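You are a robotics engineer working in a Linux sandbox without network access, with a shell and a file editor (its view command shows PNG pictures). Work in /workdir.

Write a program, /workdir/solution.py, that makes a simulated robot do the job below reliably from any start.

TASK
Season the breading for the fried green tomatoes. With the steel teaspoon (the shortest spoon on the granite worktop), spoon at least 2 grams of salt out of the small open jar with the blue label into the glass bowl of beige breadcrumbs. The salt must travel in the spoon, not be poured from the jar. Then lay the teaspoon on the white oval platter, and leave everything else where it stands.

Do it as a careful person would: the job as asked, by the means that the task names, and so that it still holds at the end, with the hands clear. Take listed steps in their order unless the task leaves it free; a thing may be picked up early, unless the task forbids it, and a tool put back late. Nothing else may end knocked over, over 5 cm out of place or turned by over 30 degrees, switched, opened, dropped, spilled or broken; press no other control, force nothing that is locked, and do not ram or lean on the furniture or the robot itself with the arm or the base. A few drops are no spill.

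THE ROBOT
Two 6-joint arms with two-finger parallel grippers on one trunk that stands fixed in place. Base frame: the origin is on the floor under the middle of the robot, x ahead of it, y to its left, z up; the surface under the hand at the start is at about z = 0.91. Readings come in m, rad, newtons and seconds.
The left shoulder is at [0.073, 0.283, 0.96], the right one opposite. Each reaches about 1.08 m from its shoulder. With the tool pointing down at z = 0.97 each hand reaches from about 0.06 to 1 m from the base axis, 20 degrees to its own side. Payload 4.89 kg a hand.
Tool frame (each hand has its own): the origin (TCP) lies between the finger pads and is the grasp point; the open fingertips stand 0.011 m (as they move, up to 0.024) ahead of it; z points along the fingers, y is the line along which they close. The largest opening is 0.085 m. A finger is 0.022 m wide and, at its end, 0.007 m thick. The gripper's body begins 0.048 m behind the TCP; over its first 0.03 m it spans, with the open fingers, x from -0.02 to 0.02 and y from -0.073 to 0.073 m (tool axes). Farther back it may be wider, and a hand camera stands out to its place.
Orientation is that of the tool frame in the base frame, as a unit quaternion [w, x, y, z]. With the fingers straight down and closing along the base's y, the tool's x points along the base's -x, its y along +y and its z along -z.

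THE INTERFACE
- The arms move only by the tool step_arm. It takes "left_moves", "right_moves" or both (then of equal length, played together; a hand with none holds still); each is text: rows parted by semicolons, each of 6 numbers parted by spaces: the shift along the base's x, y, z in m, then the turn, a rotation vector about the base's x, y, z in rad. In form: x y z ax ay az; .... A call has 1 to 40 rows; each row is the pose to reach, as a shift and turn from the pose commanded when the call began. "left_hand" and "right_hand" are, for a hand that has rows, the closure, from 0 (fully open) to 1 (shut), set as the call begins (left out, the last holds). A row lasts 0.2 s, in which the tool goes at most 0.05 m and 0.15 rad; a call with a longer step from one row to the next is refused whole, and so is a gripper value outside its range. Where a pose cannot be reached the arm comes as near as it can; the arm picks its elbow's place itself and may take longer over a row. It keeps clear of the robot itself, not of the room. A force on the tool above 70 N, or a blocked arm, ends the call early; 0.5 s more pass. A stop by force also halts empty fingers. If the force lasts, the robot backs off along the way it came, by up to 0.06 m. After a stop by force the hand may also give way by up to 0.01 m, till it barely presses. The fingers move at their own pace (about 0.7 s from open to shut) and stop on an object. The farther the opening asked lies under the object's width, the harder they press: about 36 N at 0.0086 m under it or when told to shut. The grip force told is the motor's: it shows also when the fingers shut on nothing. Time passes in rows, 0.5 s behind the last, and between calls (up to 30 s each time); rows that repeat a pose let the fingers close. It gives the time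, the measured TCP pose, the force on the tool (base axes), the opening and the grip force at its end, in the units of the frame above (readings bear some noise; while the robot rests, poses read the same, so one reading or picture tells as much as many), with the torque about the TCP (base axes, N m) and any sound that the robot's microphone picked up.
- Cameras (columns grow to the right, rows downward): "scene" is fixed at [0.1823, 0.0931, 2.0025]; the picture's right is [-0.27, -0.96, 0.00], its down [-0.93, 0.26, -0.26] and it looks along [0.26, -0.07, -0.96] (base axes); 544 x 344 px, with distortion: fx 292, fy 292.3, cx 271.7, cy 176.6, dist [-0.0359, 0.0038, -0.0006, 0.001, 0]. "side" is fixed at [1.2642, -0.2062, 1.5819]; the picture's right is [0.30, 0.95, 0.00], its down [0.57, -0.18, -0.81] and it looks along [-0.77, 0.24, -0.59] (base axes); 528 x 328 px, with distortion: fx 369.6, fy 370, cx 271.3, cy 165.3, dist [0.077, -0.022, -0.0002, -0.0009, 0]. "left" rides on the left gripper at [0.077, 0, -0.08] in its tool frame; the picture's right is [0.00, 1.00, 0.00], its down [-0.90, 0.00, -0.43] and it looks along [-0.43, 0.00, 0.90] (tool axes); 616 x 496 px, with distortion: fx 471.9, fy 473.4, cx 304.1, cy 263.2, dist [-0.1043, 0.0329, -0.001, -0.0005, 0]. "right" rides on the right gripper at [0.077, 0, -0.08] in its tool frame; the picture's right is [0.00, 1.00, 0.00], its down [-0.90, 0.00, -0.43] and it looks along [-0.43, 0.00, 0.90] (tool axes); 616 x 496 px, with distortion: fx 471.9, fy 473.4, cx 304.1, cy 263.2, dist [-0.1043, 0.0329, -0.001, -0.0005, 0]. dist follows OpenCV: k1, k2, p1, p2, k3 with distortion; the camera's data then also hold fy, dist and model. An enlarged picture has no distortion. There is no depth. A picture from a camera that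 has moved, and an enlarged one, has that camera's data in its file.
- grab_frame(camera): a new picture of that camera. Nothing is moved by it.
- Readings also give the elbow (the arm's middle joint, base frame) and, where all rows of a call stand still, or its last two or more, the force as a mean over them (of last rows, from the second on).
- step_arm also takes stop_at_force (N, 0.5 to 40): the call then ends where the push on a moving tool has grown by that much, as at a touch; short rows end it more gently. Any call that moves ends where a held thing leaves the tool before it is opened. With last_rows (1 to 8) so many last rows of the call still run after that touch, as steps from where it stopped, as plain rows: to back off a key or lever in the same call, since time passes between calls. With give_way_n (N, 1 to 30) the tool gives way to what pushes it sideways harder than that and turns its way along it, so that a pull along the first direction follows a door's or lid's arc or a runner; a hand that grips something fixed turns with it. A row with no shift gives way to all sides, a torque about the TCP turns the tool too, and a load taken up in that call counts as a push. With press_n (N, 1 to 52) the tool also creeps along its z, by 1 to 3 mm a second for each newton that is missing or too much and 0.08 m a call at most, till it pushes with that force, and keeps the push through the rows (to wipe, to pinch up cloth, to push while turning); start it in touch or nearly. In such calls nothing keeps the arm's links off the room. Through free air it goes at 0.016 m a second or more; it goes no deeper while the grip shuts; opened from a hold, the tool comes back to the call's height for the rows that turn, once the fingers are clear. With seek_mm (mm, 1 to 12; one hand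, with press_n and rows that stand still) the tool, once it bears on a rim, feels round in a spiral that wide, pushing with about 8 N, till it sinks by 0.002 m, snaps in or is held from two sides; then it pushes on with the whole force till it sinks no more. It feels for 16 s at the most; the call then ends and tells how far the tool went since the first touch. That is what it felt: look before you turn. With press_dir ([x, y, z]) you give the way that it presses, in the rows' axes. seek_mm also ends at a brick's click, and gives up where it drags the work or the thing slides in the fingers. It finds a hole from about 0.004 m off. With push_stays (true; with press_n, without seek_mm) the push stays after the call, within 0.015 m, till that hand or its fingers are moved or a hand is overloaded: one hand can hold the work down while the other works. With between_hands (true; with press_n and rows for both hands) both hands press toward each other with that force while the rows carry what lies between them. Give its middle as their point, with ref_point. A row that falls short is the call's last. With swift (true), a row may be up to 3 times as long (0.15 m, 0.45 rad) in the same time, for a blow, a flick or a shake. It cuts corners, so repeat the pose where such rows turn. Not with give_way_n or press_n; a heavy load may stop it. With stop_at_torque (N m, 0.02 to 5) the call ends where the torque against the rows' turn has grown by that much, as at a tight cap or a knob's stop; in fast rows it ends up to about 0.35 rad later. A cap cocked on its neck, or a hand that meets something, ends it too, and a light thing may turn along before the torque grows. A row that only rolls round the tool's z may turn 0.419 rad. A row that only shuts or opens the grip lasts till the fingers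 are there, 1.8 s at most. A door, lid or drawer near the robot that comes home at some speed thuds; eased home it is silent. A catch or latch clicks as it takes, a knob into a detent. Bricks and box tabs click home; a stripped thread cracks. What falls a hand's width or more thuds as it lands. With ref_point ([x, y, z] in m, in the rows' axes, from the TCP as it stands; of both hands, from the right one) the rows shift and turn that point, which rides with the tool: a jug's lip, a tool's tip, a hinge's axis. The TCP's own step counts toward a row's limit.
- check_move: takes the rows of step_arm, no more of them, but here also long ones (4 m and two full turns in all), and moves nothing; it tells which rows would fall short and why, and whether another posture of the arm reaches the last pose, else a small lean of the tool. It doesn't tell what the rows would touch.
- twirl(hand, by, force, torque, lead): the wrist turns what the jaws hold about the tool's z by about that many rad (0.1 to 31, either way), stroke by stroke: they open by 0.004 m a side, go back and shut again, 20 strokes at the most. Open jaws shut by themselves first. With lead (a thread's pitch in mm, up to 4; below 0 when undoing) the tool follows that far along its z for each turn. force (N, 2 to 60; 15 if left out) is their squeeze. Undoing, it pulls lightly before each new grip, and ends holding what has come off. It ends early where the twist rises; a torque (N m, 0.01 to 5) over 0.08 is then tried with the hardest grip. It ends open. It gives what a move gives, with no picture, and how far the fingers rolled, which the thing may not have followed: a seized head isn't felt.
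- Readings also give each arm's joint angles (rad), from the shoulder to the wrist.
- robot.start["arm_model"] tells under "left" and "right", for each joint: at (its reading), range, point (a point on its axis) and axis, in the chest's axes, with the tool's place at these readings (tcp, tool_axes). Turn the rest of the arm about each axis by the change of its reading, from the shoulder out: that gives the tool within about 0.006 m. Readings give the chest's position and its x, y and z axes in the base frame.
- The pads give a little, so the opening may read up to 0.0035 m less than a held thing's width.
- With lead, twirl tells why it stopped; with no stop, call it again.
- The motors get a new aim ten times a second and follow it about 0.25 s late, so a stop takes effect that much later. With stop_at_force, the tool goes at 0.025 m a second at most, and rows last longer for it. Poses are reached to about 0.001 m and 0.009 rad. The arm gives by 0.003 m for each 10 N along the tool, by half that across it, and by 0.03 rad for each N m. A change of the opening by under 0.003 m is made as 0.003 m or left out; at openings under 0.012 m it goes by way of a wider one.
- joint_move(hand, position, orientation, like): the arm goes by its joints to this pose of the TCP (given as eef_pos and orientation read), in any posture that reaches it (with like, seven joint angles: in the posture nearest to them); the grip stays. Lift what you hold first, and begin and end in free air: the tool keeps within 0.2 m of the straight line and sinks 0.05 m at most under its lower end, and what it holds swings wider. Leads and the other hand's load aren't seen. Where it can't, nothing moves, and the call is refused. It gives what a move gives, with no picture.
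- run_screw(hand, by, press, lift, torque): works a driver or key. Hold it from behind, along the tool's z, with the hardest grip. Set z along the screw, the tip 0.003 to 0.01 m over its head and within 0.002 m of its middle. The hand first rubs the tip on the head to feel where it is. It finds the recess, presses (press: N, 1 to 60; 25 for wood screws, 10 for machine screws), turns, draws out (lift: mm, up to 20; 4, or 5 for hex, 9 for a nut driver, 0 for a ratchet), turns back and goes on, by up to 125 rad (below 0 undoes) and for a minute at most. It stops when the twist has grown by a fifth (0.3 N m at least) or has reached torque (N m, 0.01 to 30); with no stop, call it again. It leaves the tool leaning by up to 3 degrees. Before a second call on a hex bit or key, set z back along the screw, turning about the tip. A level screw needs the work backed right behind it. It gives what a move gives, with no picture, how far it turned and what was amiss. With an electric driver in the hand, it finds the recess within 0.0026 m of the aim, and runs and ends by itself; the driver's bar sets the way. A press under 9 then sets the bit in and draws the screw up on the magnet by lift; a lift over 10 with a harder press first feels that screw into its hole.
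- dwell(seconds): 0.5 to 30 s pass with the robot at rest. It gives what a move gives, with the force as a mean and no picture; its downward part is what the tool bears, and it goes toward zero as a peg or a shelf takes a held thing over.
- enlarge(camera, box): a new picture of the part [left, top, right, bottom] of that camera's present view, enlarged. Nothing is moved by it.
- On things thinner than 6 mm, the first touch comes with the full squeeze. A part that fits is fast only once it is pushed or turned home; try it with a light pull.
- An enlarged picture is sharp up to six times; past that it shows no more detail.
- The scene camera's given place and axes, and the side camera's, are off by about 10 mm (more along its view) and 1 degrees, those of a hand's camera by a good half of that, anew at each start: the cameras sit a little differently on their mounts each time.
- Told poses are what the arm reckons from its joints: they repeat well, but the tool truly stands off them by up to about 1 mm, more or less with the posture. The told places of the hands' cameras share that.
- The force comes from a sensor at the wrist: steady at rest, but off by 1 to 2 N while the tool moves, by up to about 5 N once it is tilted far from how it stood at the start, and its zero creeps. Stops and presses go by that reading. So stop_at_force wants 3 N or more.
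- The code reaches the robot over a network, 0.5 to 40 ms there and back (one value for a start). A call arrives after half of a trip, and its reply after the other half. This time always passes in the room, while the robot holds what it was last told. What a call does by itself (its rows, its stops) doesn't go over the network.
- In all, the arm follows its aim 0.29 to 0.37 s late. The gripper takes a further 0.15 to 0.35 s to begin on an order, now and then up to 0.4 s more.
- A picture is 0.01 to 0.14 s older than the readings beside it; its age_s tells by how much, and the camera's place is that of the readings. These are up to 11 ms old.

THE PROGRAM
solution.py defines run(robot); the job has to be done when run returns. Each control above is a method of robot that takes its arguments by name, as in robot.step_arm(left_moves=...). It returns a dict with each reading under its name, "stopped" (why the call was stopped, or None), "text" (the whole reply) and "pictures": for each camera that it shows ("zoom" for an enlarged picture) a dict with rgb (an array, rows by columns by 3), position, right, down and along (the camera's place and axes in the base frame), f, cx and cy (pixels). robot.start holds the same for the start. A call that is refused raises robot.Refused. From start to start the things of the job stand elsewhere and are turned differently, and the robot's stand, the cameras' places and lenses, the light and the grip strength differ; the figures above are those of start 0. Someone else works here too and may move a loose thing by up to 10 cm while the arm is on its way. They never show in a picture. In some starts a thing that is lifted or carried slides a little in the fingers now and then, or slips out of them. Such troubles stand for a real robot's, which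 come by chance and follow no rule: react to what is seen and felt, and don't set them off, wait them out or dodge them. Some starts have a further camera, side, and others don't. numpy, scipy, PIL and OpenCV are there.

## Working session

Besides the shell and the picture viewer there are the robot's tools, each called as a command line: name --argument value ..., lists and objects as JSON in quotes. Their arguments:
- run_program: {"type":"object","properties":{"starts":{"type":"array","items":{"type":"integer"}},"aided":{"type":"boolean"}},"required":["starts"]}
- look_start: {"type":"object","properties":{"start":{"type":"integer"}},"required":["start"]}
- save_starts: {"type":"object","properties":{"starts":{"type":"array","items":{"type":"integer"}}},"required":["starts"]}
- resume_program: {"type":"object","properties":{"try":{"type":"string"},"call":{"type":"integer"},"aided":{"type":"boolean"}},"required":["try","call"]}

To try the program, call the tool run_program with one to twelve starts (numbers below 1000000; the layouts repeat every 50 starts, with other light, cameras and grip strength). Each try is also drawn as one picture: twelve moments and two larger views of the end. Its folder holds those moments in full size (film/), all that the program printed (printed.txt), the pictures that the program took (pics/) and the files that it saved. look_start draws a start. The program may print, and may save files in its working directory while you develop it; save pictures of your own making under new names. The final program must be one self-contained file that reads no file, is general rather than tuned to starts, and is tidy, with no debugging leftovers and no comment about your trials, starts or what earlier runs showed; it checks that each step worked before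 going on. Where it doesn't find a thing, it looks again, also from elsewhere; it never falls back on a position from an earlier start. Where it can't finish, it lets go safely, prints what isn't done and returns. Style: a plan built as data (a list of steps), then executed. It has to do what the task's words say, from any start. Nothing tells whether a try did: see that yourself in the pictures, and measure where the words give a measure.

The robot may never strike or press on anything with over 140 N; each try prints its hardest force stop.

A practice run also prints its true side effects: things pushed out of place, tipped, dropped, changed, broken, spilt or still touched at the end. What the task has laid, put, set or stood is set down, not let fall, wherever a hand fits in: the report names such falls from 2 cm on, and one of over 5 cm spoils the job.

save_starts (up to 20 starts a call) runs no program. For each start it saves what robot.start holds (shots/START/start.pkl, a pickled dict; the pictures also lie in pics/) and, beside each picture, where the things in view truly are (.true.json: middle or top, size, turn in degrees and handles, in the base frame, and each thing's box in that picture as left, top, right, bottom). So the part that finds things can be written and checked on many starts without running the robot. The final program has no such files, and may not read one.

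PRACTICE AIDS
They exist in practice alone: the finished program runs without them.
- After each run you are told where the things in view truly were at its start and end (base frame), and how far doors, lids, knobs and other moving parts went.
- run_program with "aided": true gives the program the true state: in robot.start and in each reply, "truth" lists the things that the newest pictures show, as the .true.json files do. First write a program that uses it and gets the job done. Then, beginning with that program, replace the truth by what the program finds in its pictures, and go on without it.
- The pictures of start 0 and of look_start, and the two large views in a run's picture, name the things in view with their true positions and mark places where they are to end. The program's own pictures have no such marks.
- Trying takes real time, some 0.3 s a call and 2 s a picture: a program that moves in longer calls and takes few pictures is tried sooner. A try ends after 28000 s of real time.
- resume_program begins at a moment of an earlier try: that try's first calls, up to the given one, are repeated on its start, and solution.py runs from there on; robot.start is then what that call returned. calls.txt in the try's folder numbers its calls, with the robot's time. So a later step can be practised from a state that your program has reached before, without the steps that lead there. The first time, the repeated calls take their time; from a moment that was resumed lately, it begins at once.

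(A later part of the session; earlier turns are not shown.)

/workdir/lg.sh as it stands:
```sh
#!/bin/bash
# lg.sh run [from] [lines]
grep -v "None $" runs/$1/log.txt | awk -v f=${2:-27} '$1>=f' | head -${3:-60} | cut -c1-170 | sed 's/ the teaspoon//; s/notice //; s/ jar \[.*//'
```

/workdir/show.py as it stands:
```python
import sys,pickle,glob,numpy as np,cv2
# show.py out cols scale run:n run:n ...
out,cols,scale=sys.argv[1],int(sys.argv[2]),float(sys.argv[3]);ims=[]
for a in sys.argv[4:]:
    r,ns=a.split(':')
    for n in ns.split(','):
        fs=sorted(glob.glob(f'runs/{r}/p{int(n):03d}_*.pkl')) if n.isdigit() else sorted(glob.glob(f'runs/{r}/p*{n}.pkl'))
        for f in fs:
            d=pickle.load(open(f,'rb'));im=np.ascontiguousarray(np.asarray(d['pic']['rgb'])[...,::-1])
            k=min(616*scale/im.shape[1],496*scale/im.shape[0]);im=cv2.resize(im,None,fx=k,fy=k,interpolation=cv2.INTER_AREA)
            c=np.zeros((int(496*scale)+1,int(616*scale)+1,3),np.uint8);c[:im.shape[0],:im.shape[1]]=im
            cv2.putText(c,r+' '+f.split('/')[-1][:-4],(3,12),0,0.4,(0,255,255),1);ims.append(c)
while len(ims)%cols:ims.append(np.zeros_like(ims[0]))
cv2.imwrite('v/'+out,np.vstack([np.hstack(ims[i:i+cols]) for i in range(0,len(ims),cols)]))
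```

run_program --starts '[0,11,14,28,29,51,58,72]' --aided true

```text
start 0: the program ran to its end; ended at 82 s after 42 calls; force stops 0; side effects: none; picture: runs/028_start0/film.png
truly, at the start (base frame, m): teaspoon middle [0.299, -0.152, 0.917], turned -45.0 degrees; salt jar middle [0.372, 0.016, 0.942], turned 170.0 degrees; crumb bowl middle [0.821, 0.134, 0.956], turned -90.0 degrees; serving platter middle [0.32, 0.25, 0.924], turned -90.0 degrees; green tomato slice middle [0.544, 0.353, 0.92], turned -121.0 degrees; green tomato slice middle [0.554, 0.274, 0.92], turned -168.0 degrees; green tomato slice middle [0.543, 0.194, 0.92], turned 145.0 degrees; baking tray middle [0.591, 0.224, 0.922], turned -92.0 degrees; paper towel middle [0.591, 0.223, 0.914], its own corners [[0.484, 0.402, 0.915], [0.474, 0.05, 0.914], [0.698, 0.044, 0.914], [0.708, 0.396, 0.914]], 100% lying open; green tomato slice middle [0.653, 0.343, 0.92], turned 51.0 degrees; salt jar cap middle [0.57, -0.2, 0.918], turned -90.0 degrees; green tomato slice middle [0.663, 0.257, 0.92], turned 4.0 degrees; green tomato slice middle [0.55, 0.109, 0.92], turned 98.0 degrees; green tomato slice middle [0.666, 0.185, 0.921], turned -43.0 degrees; dredging fork middle [0.505, 0.6, 0.921], turned -86.0 degrees; green tomato slice middle [0.656, 0.109, 0.92], turned -90.0 degrees
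truly, at the end (base frame, m): teaspoon middle [0.299, -0.152, 0.917], turned -45.0 degrees; salt jar middle [0.372, 0.016, 0.942], turned 170.0 degrees; crumb bowl middle [0.821, 0.134, 0.956], turned -90.0 degrees; serving platter middle [0.32, 0.25, 0.924], turned -90.0 degrees; glass lid middle [0.82, -0.237, 1.093], turned -109.0 degrees; salt jar cap middle [0.57, -0.2, 0.918], turned -90.0 degrees; electric skillet middle [0.818, -0.231, 0.992], turned -90.0 degrees; dial thermometer middle [0.893, -0.159, 1.029], turned 169.0 degrees; green tomato slice middle [0.55, 0.109, 0.92], turned 98.0 degrees; green tomato slice middle [0.656, 0.109, 0.92], turned -90.0 degrees; bamboo board middle [0.795, -0.244, 0.919], turned -90.0 degrees; green tomato slice middle [0.666, 0.185, 0.921], turned -43.0 degrees; green tomato slice middle [0.543, 0.194, 0.92], turned 145.0 degrees
While trying to turn the teaspoon within reach: there is no room to take the teaspoon.
While trying to turn the teaspoon within reach: there is no room to take the teaspoon.
While trying to turn the teaspoon within reach: there is no room to take the teaspoon.
While trying to take the teaspoon: the teaspoon is not to be seen where it was.
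While trying to take the teaspoon: no free way to the teaspoon.
While trying to take the teaspoon: no free way to the teaspoon.
While trying to take the teaspoon: no free way to the teaspoon.
At least 0.0 g of salt went into the breadcrumbs.
Not done: that is less than 2 g.
Not done: the teaspoon is not on the platter.
turn turn turn take settle take take take

start 11: the program ran to its end; ended at 217 s after 129 calls; force stops 0; side effects: none; picture: runs/028_start11/film.png
truly, at the start (base frame, m): teaspoon middle [0.307, -0.093, 0.917], turned -86.0 degrees; salt jar middle [0.382, 0.009, 0.942], turned 15.0 degrees; crumb bowl middle [0.821, 0.134, 0.956], turned -90.0 degrees; serving platter middle [0.32, 0.25, 0.924], turned -90.0 degrees; green tomato slice middle [0.554, 0.274, 0.92], turned -168.0 degrees; salt jar cap middle [0.57, -0.2, 0.918], turned -90.0 degrees; green tomato slice middle [0.544, 0.353, 0.92], turned -121.0 degrees; green tomato slice middle [0.543, 0.194, 0.92], turned 145.0 degrees; baking tray middle [0.591, 0.224, 0.922], turned -92.0 degrees; paper towel middle [0.591, 0.223, 0.914], its own corners [[0.484, 0.402, 0.915], [0.474, 0.05, 0.914], [0.698, 0.044, 0.914], [0.708, 0.396, 0.914]], 100% lying open; green tomato slice middle [0.663, 0.257, 0.92], turned 4.0 degrees; green tomato slice middle [0.653, 0.343, 0.92], turned 51.0 degrees; green tomato slice middle [0.666, 0.185, 0.921], turned -43.0 degrees; green tomato slice middle [0.55, 0.109, 0.92], turned 98.0 degrees; green tomato slice middle [0.656, 0.11, 0.92], turned -90.0 degrees; glass lid middle [0.82, -0.237, 1.093], turned -109.0 degrees
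truly, at the end (base frame, m): teaspoon middle [0.32, 0.25, 0.923], turned 89.0 degrees; salt jar middle [0.383, 0.018, 0.942], turned 13.0 degrees; crumb bowl middle [0.821, 0.134, 0.956], turned -90.0 degrees; serving platter middle [0.32, 0.25, 0.924], turned -90.0 degrees; green tomato slice middle [0.543, 0.194, 0.92], turned 145.0 degrees; green tomato slice middle [0.554, 0.274, 0.92], turned -168.0 degrees; green tomato slice middle [0.55, 0.109, 0.92], turned 98.0 degrees; green tomato slice middle [0.544, 0.353, 0.92], turned -121.0 degrees; baking tray middle [0.591, 0.224, 0.922], turned -92.0 degrees; paper towel middle [0.591, 0.223, 0.914], its own corners [[0.484, 0.402, 0.915], [0.474, 0.05, 0.914], [0.698, 0.044, 0.914], [0.708, 0.396, 0.914]], 100% lying open
At least 4.2 g of salt went into the breadcrumbs.
The teaspoon lies on the platter.
take fill(2.3) empty put settle take fill(2.4) empty lay

start 14: the program ran to its end; ended at 207 s after 128 calls; force stops 0; side effects: none; picture: runs/028_start14/film.png
truly, at the start (base frame, m): teaspoon middle [0.269, -0.208, 0.917], turned -39.0 degrees; salt jar middle [0.484, -0.103, 0.942], turned -154.0 degrees; crumb bowl middle [0.821, 0.084, 0.956], turned -90.0 degrees; serving platter middle [0.299, 0.275, 0.924], turned 90.0 degrees; salt jar cap middle [0.57, -0.25, 0.918], turned -90.0 degrees; green tomato slice middle [0.554, 0.224, 0.92], turned -168.0 degrees; green tomato slice middle [0.544, 0.303, 0.92], turned -121.0 degrees; green tomato slice middle [0.543, 0.144, 0.92], turned 145.0 degrees; baking tray middle [0.591, 0.174, 0.922], turned -92.0 degrees; paper towel middle [0.591, 0.173, 0.914], its own corners [[0.484, 0.352, 0.915], [0.474, 0.0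, 0.914], [0.698, -0.006, 0.914], [0.708, 0.346, 0.914]], 100% lying open; green tomato slice middle [0.653, 0.293, 0.92], turned 51.0 degrees; green tomato slice middle [0.663, 0.207, 0.92], turned 4.0 degrees; glass lid middle [0.82, -0.287, 1.093], turned -109.0 degrees; green tomato slice middle [0.55, 0.059, 0.92], turned 98.0 degrees; green tomato slice middle [0.666, 0.135, 0.921], turned -43.0 degrees; electric skillet middle [0.818, -0.281, 0.992], turned -90.0 degrees
truly, at the end (base frame, m): teaspoon middle [0.299, 0.269, 0.923], turned 90.0 degrees; salt jar middle [0.488, -0.097, 0.942], turned -154.0 degrees; crumb bowl middle [0.821, 0.084, 0.956], turned -90.0 degrees; serving platter middle [0.299, 0.275, 0.924], turned 90.0 degrees; green tomato slice middle [0.544, 0.303, 0.92], turned -121.0 degrees; green tomato slice middle [0.554, 0.224, 0.92], turned -168.0 degrees; green tomato slice middle [0.543, 0.144, 0.92], turned 145.0 degrees; baking tray middle [0.591, 0.174, 0.922], turned -92.0 degrees; paper towel middle [0.591, 0.173, 0.914], its own corners [[0.484, 0.352, 0.915], [0.474, 0.0, 0.914], [0.698, -0.006, 0.914], [0.708, 0.346, 0.914]], 100% lying open; green tomato slice middle [0.55, 0.059, 0.92], turned 98.0 degrees
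While trying to fill the teaspoon with salt: the teaspoon has shifted in the fingers.
At least 3.5 g of salt went into the breadcrumbs.
The teaspoon lies on the platter.
take fill(2.4) empty fill(0.2) put settle take fill(2.1) empty lay

start 28: the program ran to its end; ended at 194 s after 120 calls; force stops 0; side effects: none; picture: runs/028_start28/film.png
truly, at the start (base frame, m): teaspoon middle [0.403, -0.133, 0.917], turned -46.0 degrees; salt jar middle [0.453, 0.005, 0.942], turned 115.0 degrees; crumb bowl middle [0.821, 0.184, 0.956], turned -90.0 degrees; serving platter middle [0.32, 0.3, 0.924], turned -90.0 degrees; green tomato slice middle [0.653, 0.393, 0.92], turned 51.0 degrees; green tomato slice middle [0.663, 0.307, 0.92], turned 4.0 degrees; green tomato slice middle [0.554, 0.324, 0.92], turned -168.0 degrees; baking tray middle [0.591, 0.274, 0.922], turned -92.0 degrees; green tomato slice middle [0.544, 0.403, 0.92], turned -121.0 degrees; paper towel middle [0.591, 0.273, 0.914], its own corners [[0.484, 0.452, 0.915], [0.474, 0.1, 0.914], [0.698, 0.094, 0.914], [0.708, 0.446, 0.914]], 100% lying open; green tomato slice middle [0.666, 0.235, 0.921], turned -43.0 degrees; green tomato slice middle [0.543, 0.244, 0.92], turned 145.0 degrees; buttermilk bowl middle [0.822, 0.379, 0.949], turned -90.0 degrees; green tomato slice middle [0.656, 0.159, 0.92], turned -90.0 degrees; hot sauce cap middle [0.918, 0.275, 1.077], turned -52.0 degrees; green tomato slice middle [0.55, 0.159, 0.92], turned 98.0 degrees
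truly, at the end (base frame, m): teaspoon middle [0.319, 0.296, 0.923], turned 90.0 degrees; salt jar middle [0.452, 0.012, 0.942], turned 115.0 degrees; crumb bowl middle [0.821, 0.184, 0.956], turned -90.0 degrees; serving platter middle [0.32, 0.3, 0.924], turned -90.0 degrees; green tomato slice middle [0.543, 0.244, 0.92], turned 145.0 degrees; green tomato slice middle [0.554, 0.324, 0.92], turned -168.0 degrees; green tomato slice middle [0.55, 0.159, 0.92], turned 98.0 degrees; green tomato slice middle [0.544, 0.403, 0.92], turned -121.0 degrees; baking tray middle [0.591, 0.274, 0.922], turned -92.0 degrees; paper towel middle [0.591, 0.273, 0.914], its own corners [[0.484, 0.452, 0.915], [0.474, 0.1, 0.914], [0.698, 0.094, 0.914], [0.708, 0.446, 0.914]], 100% lying open
truly, parts that move: heat dial turns from 0 (shut) to 220 (open) degrees: 40 at the start, 40 to 40 on the way, 40 at the end
At least 3.7 g of salt went into the breadcrumbs.
The teaspoon lies on the platter.
turn settle take fill(2.3) empty fill(2.4) empty lay

start 29: the program ran to its end; ended at 220 s after 140 calls; force stops 0; side effects: none; picture: runs/028_start29/film.png
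truly, at the start (base frame, m): teaspoon middle [0.302, -0.111, 0.917], turned -41.0 degrees; salt jar middle [0.487, -0.055, 0.942], turned 12.0 degrees; crumb bowl middle [0.821, 0.134, 0.956], turned -90.0 degrees; serving platter middle [0.32, 0.25, 0.924], turned -90.0 degrees; green tomato slice middle [0.554, 0.274, 0.92], turned -168.0 degrees; green tomato slice middle [0.543, 0.194, 0.92], turned 145.0 degrees; salt jar cap middle [0.57, -0.2, 0.918], turned -90.0 degrees; baking tray middle [0.591, 0.224, 0.922], turned -92.0 degrees; paper towel middle [0.591, 0.223, 0.914], its own corners [[0.484, 0.402, 0.915], [0.474, 0.05, 0.914], [0.698, 0.044, 0.914], [0.708, 0.396, 0.914]], 100% lying open; green tomato slice middle [0.544, 0.353, 0.92], turned -121.0 degrees; green tomato slice middle [0.663, 0.257, 0.92], turned 4.0 degrees; glass lid middle [0.82, -0.237, 1.093], turned -109.0 degrees; green tomato slice middle [0.666, 0.185, 0.921], turned -43.0 degrees; green tomato slice middle [0.653, 0.343, 0.92], turned 51.0 degrees; green tomato slice middle [0.55, 0.109, 0.92], turned 98.0 degrees; electric skillet middle [0.818, -0.231, 0.992], turned -90.0 degrees
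truly, at the end (base frame, m): teaspoon middle [0.32, 0.25, 0.923], turned 90.0 degrees; salt jar middle [0.487, -0.049, 0.942], turned 13.0 degrees; crumb bowl middle [0.821, 0.134, 0.956], turned -90.0 degrees; serving platter middle [0.32, 0.25, 0.924], turned -90.0 degrees; green tomato slice middle [0.543, 0.194, 0.92], turned 145.0 degrees; green tomato slice middle [0.554, 0.274, 0.92], turned -168.0 degrees; green tomato slice middle [0.55, 0.109, 0.92], turned 98.0 degrees; green tomato slice middle [0.544, 0.353, 0.92], turned -121.0 degrees; baking tray middle [0.591, 0.224, 0.922], turned -92.0 degrees; paper towel middle [0.591, 0.223, 0.914], its own corners [[0.484, 0.402, 0.915], [0.474, 0.05, 0.914], [0.698, 0.044, 0.914], [0.708, 0.396, 0.914]], 100% lying open
STOP 67  [ 0.29 -0.1   0.95]
While trying to put the teaspoon down for a new grip: the teaspoon slipped out of the fingers.
At least 3.4 g of salt went into the breadcrumbs.
The teaspoon lies on the platter.
take fill(2.1) empty put settle take fill(2.1) empty lay

start 51: the program ran to its end; ended at 156 s after 95 calls; force stops 0; side effects: none; picture: runs/028_start51/film.png
truly, at the start (base frame, m): teaspoon middle [0.364, -0.13, 0.917], turned -114.0 degrees; salt jar middle [0.527, -0.102, 0.942], turned 91.0 degrees; crumb bowl middle [0.821, 0.084, 0.956], turned -90.0 degrees; serving platter middle [0.32, 0.2, 0.924], turned -90.0 degrees; glass lid middle [0.82, -0.287, 1.093], turned -109.0 degrees; green tomato slice middle [0.554, 0.224, 0.92], turned -168.0 degrees; green tomato slice middle [0.543, 0.144, 0.92], turned 145.0 degrees; salt jar cap middle [0.57, -0.25, 0.918], turned -90.0 degrees; baking tray middle [0.591, 0.174, 0.922], turned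 -92.0 degrees; paper towel middle [0.591, 0.173, 0.914], its own corners [[0.484, 0.352, 0.915], [0.474, 0.0, 0.914], [0.698, -0.006, 0.914], [0.708, 0.346, 0.914]], 100% lying open; green tomato slice middle [0.544, 0.303, 0.92], turned -121.0 degrees; electric skillet middle [0.818, -0.281, 0.992], turned -90.0 degrees; green tomato slice middle [0.663, 0.207, 0.92], turned 4.0 degrees; green tomato slice middle [0.55, 0.059, 0.92], turned 98.0 degrees; green tomato slice middle [0.653, 0.293, 0.92], turned 51.0 degrees; green tomato slice middle [0.666, 0.135, 0.921], turned -43.0 degrees
truly, at the end (base frame, m): teaspoon middle [0.32, 0.199, 0.923], turned 90.0 degrees; salt jar middle [0.533, -0.09, 0.942], turned 90.0 degrees; crumb bowl middle [0.821, 0.084, 0.956], turned -90.0 degrees; serving platter middle [0.32, 0.2, 0.924], turned -90.0 degrees; green tomato slice middle [0.543, 0.144, 0.92], turned 145.0 degrees; green tomato slice middle [0.554, 0.224, 0.92], turned -168.0 degrees; green tomato slice middle [0.55, 0.059, 0.92], turned 98.0 degrees; green tomato slice middle [0.544, 0.303, 0.92], turned -121.0 degrees; baking tray middle [0.591, 0.174, 0.922], turned -92.0 degrees; paper towel middle [0.591, 0.173, 0.914], its own corners [[0.484, 0.352, 0.915], [0.474, 0.0, 0.914], [0.698, -0.006, 0.914], [0.708, 0.346, 0.914]], 100% lying open
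At least 3.1 g of salt went into the breadcrumbs.
The teaspoon lies on the platter.
take fill(2.4) empty fill(1.3) empty lay

start 58: the program ran to its end; ended at 307 s after 204 calls; force stops 0; side effects: none; picture: runs/028_start58/film.png
truly, at the start (base frame, m): teaspoon middle [0.385, -0.065, 0.917], turned -2.0 degrees; salt jar middle [0.433, 0.013, 0.942], turned -160.0 degrees; crumb bowl middle [0.821, 0.184, 0.956], turned -90.0 degrees; serving platter middle [0.32, 0.3, 0.924], turned -90.0 degrees; green tomato slice middle [0.554, 0.324, 0.92], turned -168.0 degrees; green tomato slice middle [0.544, 0.403, 0.92], turned -121.0 degrees; green tomato slice middle [0.543, 0.244, 0.92], turned 145.0 degrees; baking tray middle [0.591, 0.274, 0.922], turned -92.0 degrees; paper towel middle [0.591, 0.273, 0.914], its own corners [[0.484, 0.452, 0.915], [0.474, 0.1, 0.914], [0.698, 0.094, 0.914], [0.708, 0.446, 0.914]], 100% lying open; green tomato slice middle [0.663, 0.307, 0.92], turned 4.0 degrees; green tomato slice middle [0.653, 0.393, 0.92], turned 51.0 degrees; green tomato slice middle [0.666, 0.235, 0.921], turned -43.0 degrees; green tomato slice middle [0.55, 0.159, 0.92], turned 98.0 degrees; green tomato slice middle [0.656, 0.159, 0.92], turned -90.0 degrees; salt jar cap middle [0.57, -0.15, 0.918], turned -90.0 degrees; buttermilk bowl middle [0.822, 0.379, 0.949], turned -90.0 degrees
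truly, at the end (base frame, m): teaspoon middle [0.319, 0.295, 0.923], turned 90.0 degrees; salt jar middle [0.434, 0.014, 0.942], turned -159.0 degrees; crumb bowl middle [0.821, 0.184, 0.956], turned -90.0 degrees; serving platter middle [0.32, 0.3, 0.924], turned -90.0 degrees; green tomato slice middle [0.543, 0.244, 0.92], turned 145.0 degrees; green tomato slice middle [0.554, 0.324, 0.92], turned -168.0 degrees; green tomato slice middle [0.55, 0.159, 0.92], turned 98.0 degrees; green tomato slice middle [0.544, 0.403, 0.92], turned -121.0 degrees; baking tray middle [0.591, 0.274, 0.922], turned -92.0 degrees; paper towel middle [0.591, 0.273, 0.914], its own corners [[0.484, 0.452, 0.915], [0.474, 0.1, 0.914], [0.698, 0.094, 0.914], [0.708, 0.446, 0.914]], 100% lying open
STOP 88  [ 0.35 -0.06  1.01]
While trying to take the teaspoon: the teaspoon slipped out of the fingers.
While trying to take the teaspoon: the teaspoon has moved.
STOP 112  [ 0.35 -0.07  1.03]
While trying to take the teaspoon: the teaspoon slipped out of the fingers.
STOP 136  [ 0.34 -0.06  1.04]
While trying to take the teaspoon: the teaspoon slipped out of the fingers.
At least 2.7 g of salt went into the breadcrumbs.
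The teaspoon lies on the platter.
take fill(2.4) empty put settle take settle take take settle take settle take fill(0.5) empty lay

start 72: the program ran to its end; ended at 192 s after 119 calls; force stops 0; side effects: none; picture: runs/028_start72/film.png
truly, at the start (base frame, m): teaspoon middle [0.308, -0.233, 0.917], turned 141.0 degrees; salt jar middle [0.48, -0.046, 0.942], turned 26.0 degrees; crumb bowl middle [0.821, 0.134, 0.956], turned -90.0 degrees; serving platter middle [0.32, 0.25, 0.924], turned -90.0 degrees; green tomato slice middle [0.554, 0.274, 0.92], turned -168.0 degrees; green tomato slice middle [0.543, 0.194, 0.92], turned 145.0 degrees; green tomato slice middle [0.544, 0.353, 0.92], turned -121.0 degrees; baking tray middle [0.591, 0.224, 0.922], turned -92.0 degrees; paper towel middle [0.591, 0.223, 0.914], its own corners [[0.484, 0.402, 0.915], [0.474, 0.05, 0.914], [0.698, 0.044, 0.914], [0.708, 0.396, 0.914]], 100% lying open; salt jar cap middle [0.57, -0.2, 0.918], turned -90.0 degrees; green tomato slice middle [0.55, 0.109, 0.92], turned 98.0 degrees; green tomato slice middle [0.663, 0.257, 0.92], turned 4.0 degrees; green tomato slice middle [0.653, 0.343, 0.92], turned 51.0 degrees; green tomato slice middle [0.666, 0.185, 0.921], turned -43.0 degrees; green tomato slice middle [0.656, 0.11, 0.92], turned -90.0 degrees; glass lid middle [0.82, -0.237, 1.093], turned -109.0 degrees
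truly, at the end (base frame, m): teaspoon middle [0.321, 0.248, 0.923], turned 90.0 degrees; salt jar middle [0.483, -0.036, 0.942], turned 27.0 degrees; crumb bowl middle [0.821, 0.134, 0.956], turned -90.0 degrees; serving platter middle [0.32, 0.25, 0.924], turned -90.0 degrees; green tomato slice middle [0.543, 0.194, 0.92], turned 145.0 degrees; green tomato slice middle [0.554, 0.274, 0.92], turned -168.0 degrees; green tomato slice middle [0.55, 0.109, 0.92], turned 98.0 degrees; green tomato slice middle [0.544, 0.353, 0.92], turned -121.0 degrees; baking tray middle [0.591, 0.224, 0.922], turned -92.0 degrees; paper towel middle [0.591, 0.223, 0.914], its own corners [[0.484, 0.402, 0.915], [0.474, 0.05, 0.914], [0.698, 0.044, 0.914], [0.708, 0.396, 0.914]], 100% lying open
At least 3.7 g of salt went into the breadcrumbs.
The teaspoon lies on the platter.
turn settle take fill(2.1) empty fill(2.4) empty lay
```

```bash
cd /workdir && grep -E "notice teaspoon|!!" runs/028_start0/log.txt | cut -c1-120 | head -12; ./lg.sh 028_start29 57 8; tail -n +9 runs/028_start29/w.txt | head -6 | cut -c1-100;  ./lg.sh 028_start58 88 8; python3 show.py a.png 3 0.7 028_start0:survey_zoom,settle_spoon_zoom,take_spoon
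```

```text
7 notice teaspoon None 
11 notice teaspoon ([0.742, 0.26, 0.92], 86) [438.2, 342.0, 130.7, 'tilt', 0, 25]
24 !! Trouble('there is no room to take the teaspoon')
24 !! Trouble('there is no room to take the teaspoon')
24 !! Trouble('there is no room to take the teaspoon')
27 notice teaspoon None 
27 !! Trouble('the teaspoon is not to be seen where it was')
30 notice teaspoon None 
34 notice teaspoon None 
38 notice teaspoon None 
42 notice teaspoon ([0.831, -0.024, 0.934], 54) [490.8, 70.9, 99.2, 'tilt', 0, 22]
42 !! Trouble('no free way to the teaspoon')
57 bowl of breadcrumbs ([0.822, 0.135, 0.91], 0) [1.0, 1.1]
58 held [ -4.7   0.2 -12.5] score 0.67 g 1.84 w 0.0071 24.8 err [-0.1  0.6 -0.6] tilt 9 vs -6.9
63 held [ -9.4   0.2 -17. ] score 0.84 g 0.00 w 0.0067 24.2 err [-0.2 -0.2 -0.5] tilt 6 vs -4.8
63 == put down for a new grip t=109
67 !! Dropped('the teaspoon slipped out of the fingers')
67 == find and right t=116
73 teaspoon ([0.348, -0.155, 0.92], 315) [1.8, 2.0, -3.6, 'tilt', 18, -18]
76 teaspoon ([0.348, -0.154, 0.92], 318) [-0.3, 0.9, -0.8, 'tilt', 18, 19]
100 t=157.5 take_spoon 0.0071 25.0 [ 0.279 -0.09   1.036] [0.3, -1.5, -0.8]
103 t=163.5 fill_spoon 0.0071 24.8 [ 0.443 -0.12   1.052] [-0.5, 0.6, -0.9]
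107 t=173.0 fill_spoon 0.0071 24.8 [ 0.464 -0.118  1.011] [0.0, 0.9, -2.0]
108 t=174.5 fill_spoon 0.0071 25.1 [ 0.427 -0.105  1.039] [0.1, 0.9, -1.8]
111 t=180.1 empty_spoon 0.0071 24.6 [0.74  0.119 1.044] [0.9, -1.4, -2.1]
115 t=186.8 empty_spoon 0.0067 24.4 [0.789 0.126 1.056] [0.6, -2.5, -0.2]
88 !! Dropped('the teaspoon slipped out of the fingers')
88 == find and right t=142
94 teaspoon ([0.44, -0.066, 0.92], 8) [-3.7, -10.9, 8.7, 'tilt', 5, -4]
94 == take t=145
97 salt jar ([0.433, 0.015, 0.911], 0) [-0.7, 0.1]
97 teaspoon ([0.443, -0.066, 0.92], 360) [-0.7, -0.5, 0.6, 'tilt', 5, 2]
97 !! Trouble('the teaspoon has moved')
97 == take t=153
```

View /workdir/v/a.png

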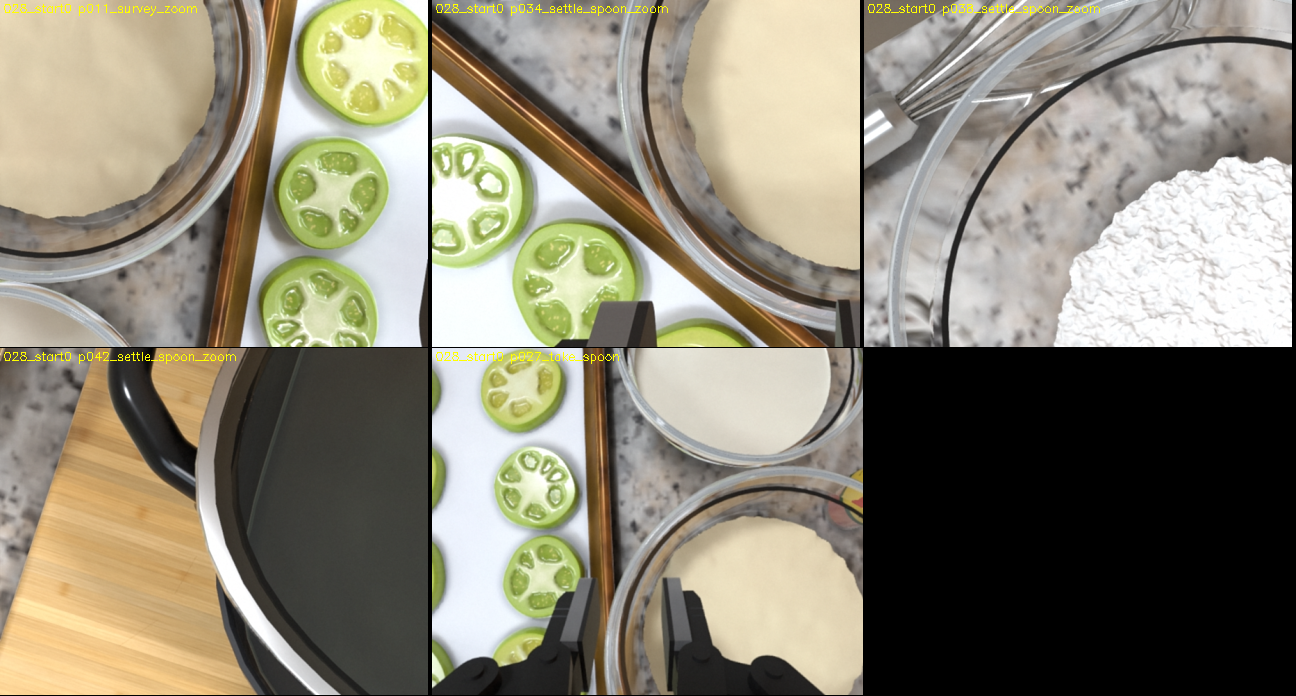

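```bash
cd /workdir && wc -l src/*.py && cat src/a_head.py src/e_find.py
```

```text
  118 src/a_head.py
  249 src/b_arm.py
  114 src/c_eye.py
   64 src/d_calib.py
  250 src/e_find.py
  416 src/f_job.py
 1211 total
"""Spoon salt from the open jar into the bowl of breadcrumbs, then lay the teaspoon on the platter.

One hand does the work and finds everything with its own camera; the other waits high up.
Lengths are in metres. Headings, pitches and rolls are in degrees.
"""
from collections import namedtuple
from itertools import product

import cv2
import numpy as np
from scipy import fft, ndimage
from scipy.optimize import least_squares, minimize
from scipy.spatial.transform import Rotation

# ------------------------------------------------------------------ the things

WORKTOP_Z = 0.91

# The teaspoon as it lies: distance from the tip, half width, height of the upper edge.
SPOON_SHAPE = np.array([
    [0, 3.0, 9.8], [2, 6.2, 9.7], [6, 9.0, 9.6], [11, 11.7, 9.6], [16, 13.4, 9.7],
    [21, 14.3, 9.8], [26, 14.5, 9.9], [31, 13.9, 10.0], [36, 12.1, 10.2], [41, 8.7, 10.6],
    [44, 4.9, 11.2], [47, 2.6, 12.2], [52, 2.1, 13.0], [60, 2.2, 12.3], [70, 2.5, 10.4],
    [80, 2.9, 8.2], [90, 3.4, 6.1], [100, 3.8, 4.0], [110, 4.1, 2.4], [120, 4.3, 1.5],
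    [130, 4.4, 1.4], [137, 3.8, 2.0], [140, 1.0, 2.4]]) / 1000
SPOON_LENGTH = 0.14
SPOON_BOWL_LENGTH = 0.045
SPOON_TIP_HEIGHT = 0.0096
# Salt on the spoon: the area that looks grainy (square mm, reflections included), grams in a flat heap of that size.
HEAPS = [(220, 0.0), (360, 0.7), (470, 1.45), (560, 2.4)]

JAR_RADIUS, JAR_HEIGHT, JAR_RING_HEIGHT = 0.030, 0.064, 0.0475
BOWL_RADIUS, BOWL_HEIGHT = 0.102, 0.092
CRUMBS_RADIUS, CRUMBS_HEIGHT = 0.083, 0.029
PLATTER_AXES, PLATTER_HEIGHT, PLATTER_FLOOR = (0.18, 0.123), 0.028, 0.006

UP = np.array([0.0, 0.0, 1.0])


class Trouble(Exception):
    """A step did not work."""


class Dropped(Trouble):
    """The spoon has left the fingers."""


# ------------------------------------------------------------------ geometry

# Where a frame is to stand: x along the heading and z up, then pitched down and rolled.
Pose = namedtuple("Pose", "point heading pitch roll", defaults=(0.0, 0.0))
# A frame that rides on the tool: its origin and axes in the tool's frame.
Frame = namedtuple("Frame", "origin axes")
# An upright cylinder that the hand keeps out of.
Obstacle = namedtuple("Obstacle", "centre radius top")


def attitude(heading, pitch=0.0, roll=0.0):
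    return Rotation.from_euler("ZYX", [heading, pitch, roll], degrees=True).as_matrix()


def ahead(heading):
    return attitude(heading)[:, 0]


def bearing(start, end):
    return np.degrees(np.arctan2(end[1] - start[1], end[0] - start[0]))


def at_height(point, z):
    return np.array([point[0], point[1], z])


def gap(a, b):
    """Distance between two points, seen from above."""
    return np.hypot(a[0] - b[0], a[1] - b[1])


def rotation_vector(matrix):
    return Rotation.from_matrix(matrix).as_rotvec()


def raised(pose, by):
    return pose._replace(point=pose.point + by * UP)


def turned(pose, by, distance):
    """A pose turned about the upright through a point that far behind its origin."""
    heading = pose.heading + by
    return pose._replace(point=pose.point + distance * (ahead(heading) - ahead(pose.heading)), heading=heading)


def angle_between(a, b):
    return abs((a - b + 180) % 360 - 180)


def tool_for(frame, pose):
    """The tool's place and axes that put a frame in a pose."""
    tool = attitude(*pose[1:]) @ frame.axes.T
    return pose.point - tool @ frame.origin, tool


def pose_of(frame, place, tool):
    """The pose that a frame has with the tool at this place and with these axes."""
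    return Pose(place + tool @ frame.origin, *Rotation.from_matrix(tool @ frame.axes).as_euler("ZYX", degrees=True))


# Pitch 0 has the fingers straight down and the camera on the heading's side of them.
HAND = Frame(np.zeros(3), np.diag([1.0, -1.0, -1.0]))


def grip_frame(distance, lean, facing):
    """The spoon's tip frame when the fingers stand on the worktop that far from the tip."""
    axes = HAND.axes @ attitude(0, lean) @ attitude(facing)
    fingertip = np.array([-0.011 * np.sign(lean), 0.0, 0.024])
    return Frame(fingertip + axes @ [distance, 0.0, SPOON_TIP_HEIGHT], axes)


# ------------------------------------------------------------------ finding things by their outlines

def lightness(colours):
    return np.log(colours.mean(-1) + 20)


def redness(colours):
    return np.log(colours[..., 0] + 20) - np.log(colours[..., 1:].mean(-1) + 20)


def yellowness(colours):
    return np.log(colours[..., :2].mean(-1) + 20) - np.log(colours[..., 2] + 20)


def edges(image, blur, faint):
    """Edges as complex numbers: twice their normal's angle, and a strength that tends to 1."""
    rows, columns = np.gradient(cv2.GaussianBlur(image, (0, 0), blur))
    slope = (rows + 1j * columns) * blur
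    return (slope ** 2 / (np.abs(slope) ** 2 + faint ** 2)).astype(np.complex64)


def normals(line):
    """Twice the angle of a closed line's normals, as complex numbers."""
    step = np.roll(line, -1, 0) - np.roll(line, 1, 0)
    along = step[:, 0] + 1j * step[:, 1]
    return -along ** 2 / (np.abs(along) ** 2 + 1e-18)


def placed(points, pose):
    return pose.point + points @ attitude(*pose[1:]).T


def oval(a, b, z, count=120):
    angles = np.linspace(0, 2 * np.pi, count, endpoint=False)
    return np.c_[a * np.cos(angles), b * np.sin(angles), np.full(count, z)]


class Thing:
    """Something that is known by its outline in one trait of the picture, and by a closer look."""

    name: str
    outline: np.ndarray     # a closed line in the thing's own frame
    parts = (slice(None),)  # of that line, which have to match each
    rest = 0.0              # height of that frame over what the thing stands on
    headings = (0,)         # to be tried
    freedoms = 2            # so many of: two shifts, a turn, a roll
    cell = 0.001            # of the map that is searched
    faint = 0.02            # edges weaker than this count little
    trait = staticmethod(lightness)

    def find(self, view, floor, last=None, within=None):
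        """The thing's pose in a view, or None. With a reach given, only that near its last pose is searched."""
        guesses = self.guesses(view, floor, *((last.point, within) if within else (None, 0.45)))
        if last and view.sees(placed(self.outline, last)).any():
            guesses.append(Pose(at_height(last.point, floor + self.rest), last.heading))
        found = []
        for pose, fit in (self.settle(view, guess) for guess in guesses):
            # Where the thing is expected, a fainter outline will do.
            expected = last is not None and gap(pose.point, last.point) < 0.005
            if self.confirmed(view, pose, fit + 0.14 * expected):
                found.append((fit.mean(), pose))
        return max(found, key=lambda item: item[0])[1] if found else None

    def guesses(self, view, floor, around, within, count=4):
        """The poses whose outlines best match a map of the view."""
        level = floor + self.rest + self.outline[:, 2].mean()
        colours, seen, points = view.from_above(level, self.cell, around, within)
        if not seen.any():
            return []
        field = edges(self.trait(colours), 1.0, self.faint) * ndimage.binary_erosion(seen, iterations=3)
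        field = cv2.GaussianBlur(field.real, (0, 0), 0.7) + 1j * cv2.GaussianBlur(field.imag, (0, 0), 0.7)
        middle = at_height(self.outline.mean(0), 0)
        reach = int(np.linalg.norm(self.outline - middle, axis=1).max() / self.cell)
        size = [fft.next_fast_len(max(n + reach, 2 * reach + 3)) for n in seen.shape]
        spectrum = fft.fft2(field, size)
        best, headings = np.zeros(seen.shape), np.zeros(seen.shape)
        for heading in self.headings:
            line = (self.outline - middle) @ attitude(heading).T
            cells = np.rint(line[:, :2] / self.cell).astype(int)
            scores = np.inf
            for part in self.parts:
                template = np.zeros(size, np.complex64)
                np.add.at(template, (cells[part, 0], cells[part, 1]), normals(line)[part] / len(cells[part]))
                scores = np.minimum(scores, fft.ifft2(spectrum * fft.fft2(template).conj()).real)
            scores = scores[:seen.shape[0], :seen.shape[1]]
            headings[scores > best] = heading
            best = np.maximum(best, scores)
        tops = np.argwhere((best == ndimage.maximum_filter(best, 13)) & (best > 0.6 * best.max()))
        tops = sorted(map(tuple, tops), key=lambda top: -best[top])[:count]
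        return [Pose(at_height(points[top] - attitude(headings[top]) @ middle, floor + self.rest), headings[top])
                for top in tops]

    def settle(self, view, guess):
        """The pose near a guess whose outline lies on the picture's edges, and each point's fit."""
        middle = at_height(self.outline.mean(0), 0)
        centre = placed(middle, guess)
        degrees_per_cell = np.degrees(self.cell / np.abs(self.outline - middle).max())

        def pose_for(values):
            x, y, turn, roll = np.pad(values, (0, 4 - len(values)))
            heading = guess.heading + turn * degrees_per_cell
            point = centre + attitude(heading) @ (np.array([x, y, 0]) * self.cell - middle)
            return Pose(point, heading, 0.0, 25 * np.tanh(roll / 4))

        return self.fit(view, pose_for, ([range(-4, 5, 2)] * 3 + [(-3, 0, 3)])[:self.freedoms])

    def fit(self, view, pose_for, grid):
        """Varies some values, counted in cells, from a grid on till their pose's outline fits best."""
        image = self.trait(view.rgb)
        usual = np.zeros(len(grid))
        distance = np.linalg.norm(placed(self.outline.mean(0), pose_for(usual)) - view.origin)
        pixels_per_cell = self.cell * view.focal[0] / distance

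        def fits(values, field):
            pixels = view.project(placed(self.outline, pose_for(values)))[:, ::-1]
            there = ndimage.map_coordinates(field, pixels.T, order=1)
            return (there * normals(pixels).conj()).real

        def climb(values, field):
            simplex = values + 0.8 * np.vstack([np.zeros(len(values)), np.eye(len(values))])
            return minimize(lambda v: -fits(v, field).mean(), values, method="Nelder-Mead",
                            options={"initial_simplex": simplex, "xatol": 0.03, "fatol": 2e-4})

        field = edges(image, max(0.7, 0.35 * pixels_per_cell), 2 * self.faint)
        wide, narrow = (ndimage.gaussian_filter(field, cells * pixels_per_cell) for cells in (1.0, 0.3))
        trials = [usual]
        for blurred in (wide, narrow):
            trials += sorted(map(np.array, product(*grid)), key=lambda v: -fits(v, blurred).mean())[:3]
        values = min((climb(trial, narrow) for trial in trials), key=lambda top: top.fun).x
        return pose_for(values), fits(values, field)

    def confirmed(self, view, pose, fit):
        raise NotImplementedError

    @staticmethod
    def colours_at(view, pose, points):
        """The colours at those of the points that are in view, against the picture's own cast."""
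        points = placed(points, pose)
        points = points[view.sees(points)] if view.sees(points).any() else points
        return view.sample(points[None])[0] * view.balance


def spoon_outline(length):
    """The outline of so much of the teaspoon, from the tip on."""
    run = np.r_[0, np.cumsum(np.linalg.norm(np.diff(SPOON_SHAPE[:, :2], axis=0), axis=1))]
    marks = np.r_[np.arange(0, 0.056, 0.001), np.arange(0.056, run[-1], 0.0015)]
    along, width, height = (np.interp(marks, run, column) for column in SPOON_SHAPE.T)
    side = np.c_[-along, width, height - SPOON_TIP_HEIGHT][along <= length]
    return np.vstack([side, side[::-1] * [1, -1, 1]])


class Teaspoon(Thing):
    """Its frame lies at the tip, with x pointing away from the handle. Longer spoons don't match."""

    name = "teaspoon"
    outline = spoon_outline(SPOON_LENGTH)
    rest = SPOON_TIP_HEIGHT
    headings, freedoms = range(0, 360, 3), 4

    def __init__(self):
        in_bowl, across = self.outline[:, 0] > -SPOON_BOWL_LENGTH, normals(self.outline).real > -0.4
        self.parts = [in_bowl & across, in_bowl & ~across, ~in_bowl]

    def confirmed(self, view, pose, fit):
        beside = self.colours_at(view, pose, self.outline + np.sign(self.outline) * [0, 0.004, 0])
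        tinted = np.percentile(np.hypot(yellowness(beside), redness(beside)), 70) > 0.15
        return fit.mean() > (0.54 if tinted else 0.45) and min(fit[part].mean() for part in self.parts) > 0.25


class HeldSpoon(Thing):
    """The part of the teaspoon that stands out of the fingers."""

    outline = spoon_outline(0.064)
    HELD_AT = 0.087     # from the tip to the middle of what the pads touch

    def grip_seen(self, view, tool, grip):
        """The spoon's frame on the tool, which may have slid, sagged or rolled from the given one; or None."""
        def on_handle(distance):
            height = np.interp(distance, SPOON_SHAPE[:, 0], SPOON_SHAPE[:, 2]) - SPOON_TIP_HEIGHT - 0.001
            return np.array([-distance, 0.0, height])

        def frame_for(values):
            slide, sag, side, roll = values * self.cell
            about_handle = Rotation.from_rotvec(70 * roll * attitude(0, -12)[:, 0]).as_matrix()
            turn = attitude(0, np.degrees(sag / self.HELD_AT)) @ about_handle
            pinched = on_handle(self.HELD_AT) + [0, 0.0015 * np.tanh(side / 0.0015), 0]
            return Frame(grip.origin + grip.axes @ (pinched - turn @ on_handle(self.HELD_AT + slide)), grip.axes @ turn)

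        grid = [range(-34, 11, 2), range(-8, 45, 4), [0], (-4, 0, 4)]
        pose, fit = self.fit(view, lambda values: pose_of(frame_for(values), *tool), grid)
        self.score = fit.mean()
        if fit.mean() < 0.48:
            return None
        return Frame(tool[1].T @ (pose.point - tool[0]), tool[1].T @ attitude(*pose[1:]))

    @staticmethod
    def grams(view, pose):
        """The salt that the spoon holds at least, judged by how much of its bowl is covered with grains."""
        cell = 0.00015
        along, across = np.meshgrid(np.arange(0.001, 0.036, cell), np.arange(-0.012, 0.012, cell), indexing="ij")
        points = placed(np.stack([-along, across, np.full_like(along, -0.002)], -1), pose)
        inside = np.abs(across) < np.interp(along, SPOON_SHAPE[:, 0], SPOON_SHAPE[:, 1]) - 0.003
        grain = np.abs(edges(lightness(view.sample(points)), 1.2, 0.04))
        covered = cv2.GaussianBlur(grain, (0, 0), 0.0012 / cell) > 0.35
        area = (covered & inside & view.sees(points)).sum() * cell ** 2
        return np.interp(area * 1e6, *zip(*HEAPS))


class Jar(Thing):
    """Known by the red ring round its open neck, which sets it apart from its red cap."""

    name = "salt jar"
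    outline = oval(JAR_RADIUS, JAR_RADIUS, JAR_RING_HEIGHT)
    cell, faint, trait = 0.0012, 0.04, staticmethod(redness)

    def confirmed(self, view, pose, fit):
        ring, inside = (redness(self.colours_at(view, pose, oval(r, r, JAR_RING_HEIGHT)))
                        for r in (JAR_RADIUS - 0.0012, JAR_RADIUS / 2))
        return fit.mean() > 0.4 and np.median(ring) > 0.3 > np.median(inside)


class Crumbs(Thing):
    """An even beige disc, yellower than buttermilk or flour and paler than wood."""

    name = "bowl of breadcrumbs"
    outline = oval(CRUMBS_RADIUS, CRUMBS_RADIUS, CRUMBS_HEIGHT)
    cell, faint, trait = 0.003, 0.006, staticmethod(yellowness)

    def confirmed(self, view, pose, fit):
        inside = self.colours_at(view, pose, np.vstack([self.outline * [k, k, 1] for k in (0.4, 0.6, 0.8)]))
        return fit.mean() > 0.37 and np.mean(np.abs(yellowness(inside) - 0.2) < 0.085) > 0.6


class Platter(Thing):
    """A smooth white oval, with x along its length."""

    name = "platter"
    outline = oval(*PLATTER_AXES, PLATTER_HEIGHT, 240)
    headings, freedoms = range(0, 180, 6), 3
    cell, faint = 0.003, 0.01

    def confirmed(self, view, pose, fit):
        inside = self.colours_at(view, pose, self.outline * [0.8, 0.8, 0.7])
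        smooth = np.median(np.abs(np.diff(lightness(inside)))) < 0.015
        return fit.mean() > 0.45 and smooth and np.mean(np.abs(yellowness(inside)) < 0.06) > 0.7


TEASPOON, HELD_SPOON, JAR, CRUMBS, PLATTER = Teaspoon(), HeldSpoon(), Jar(), Crumbs(), Platter()
```

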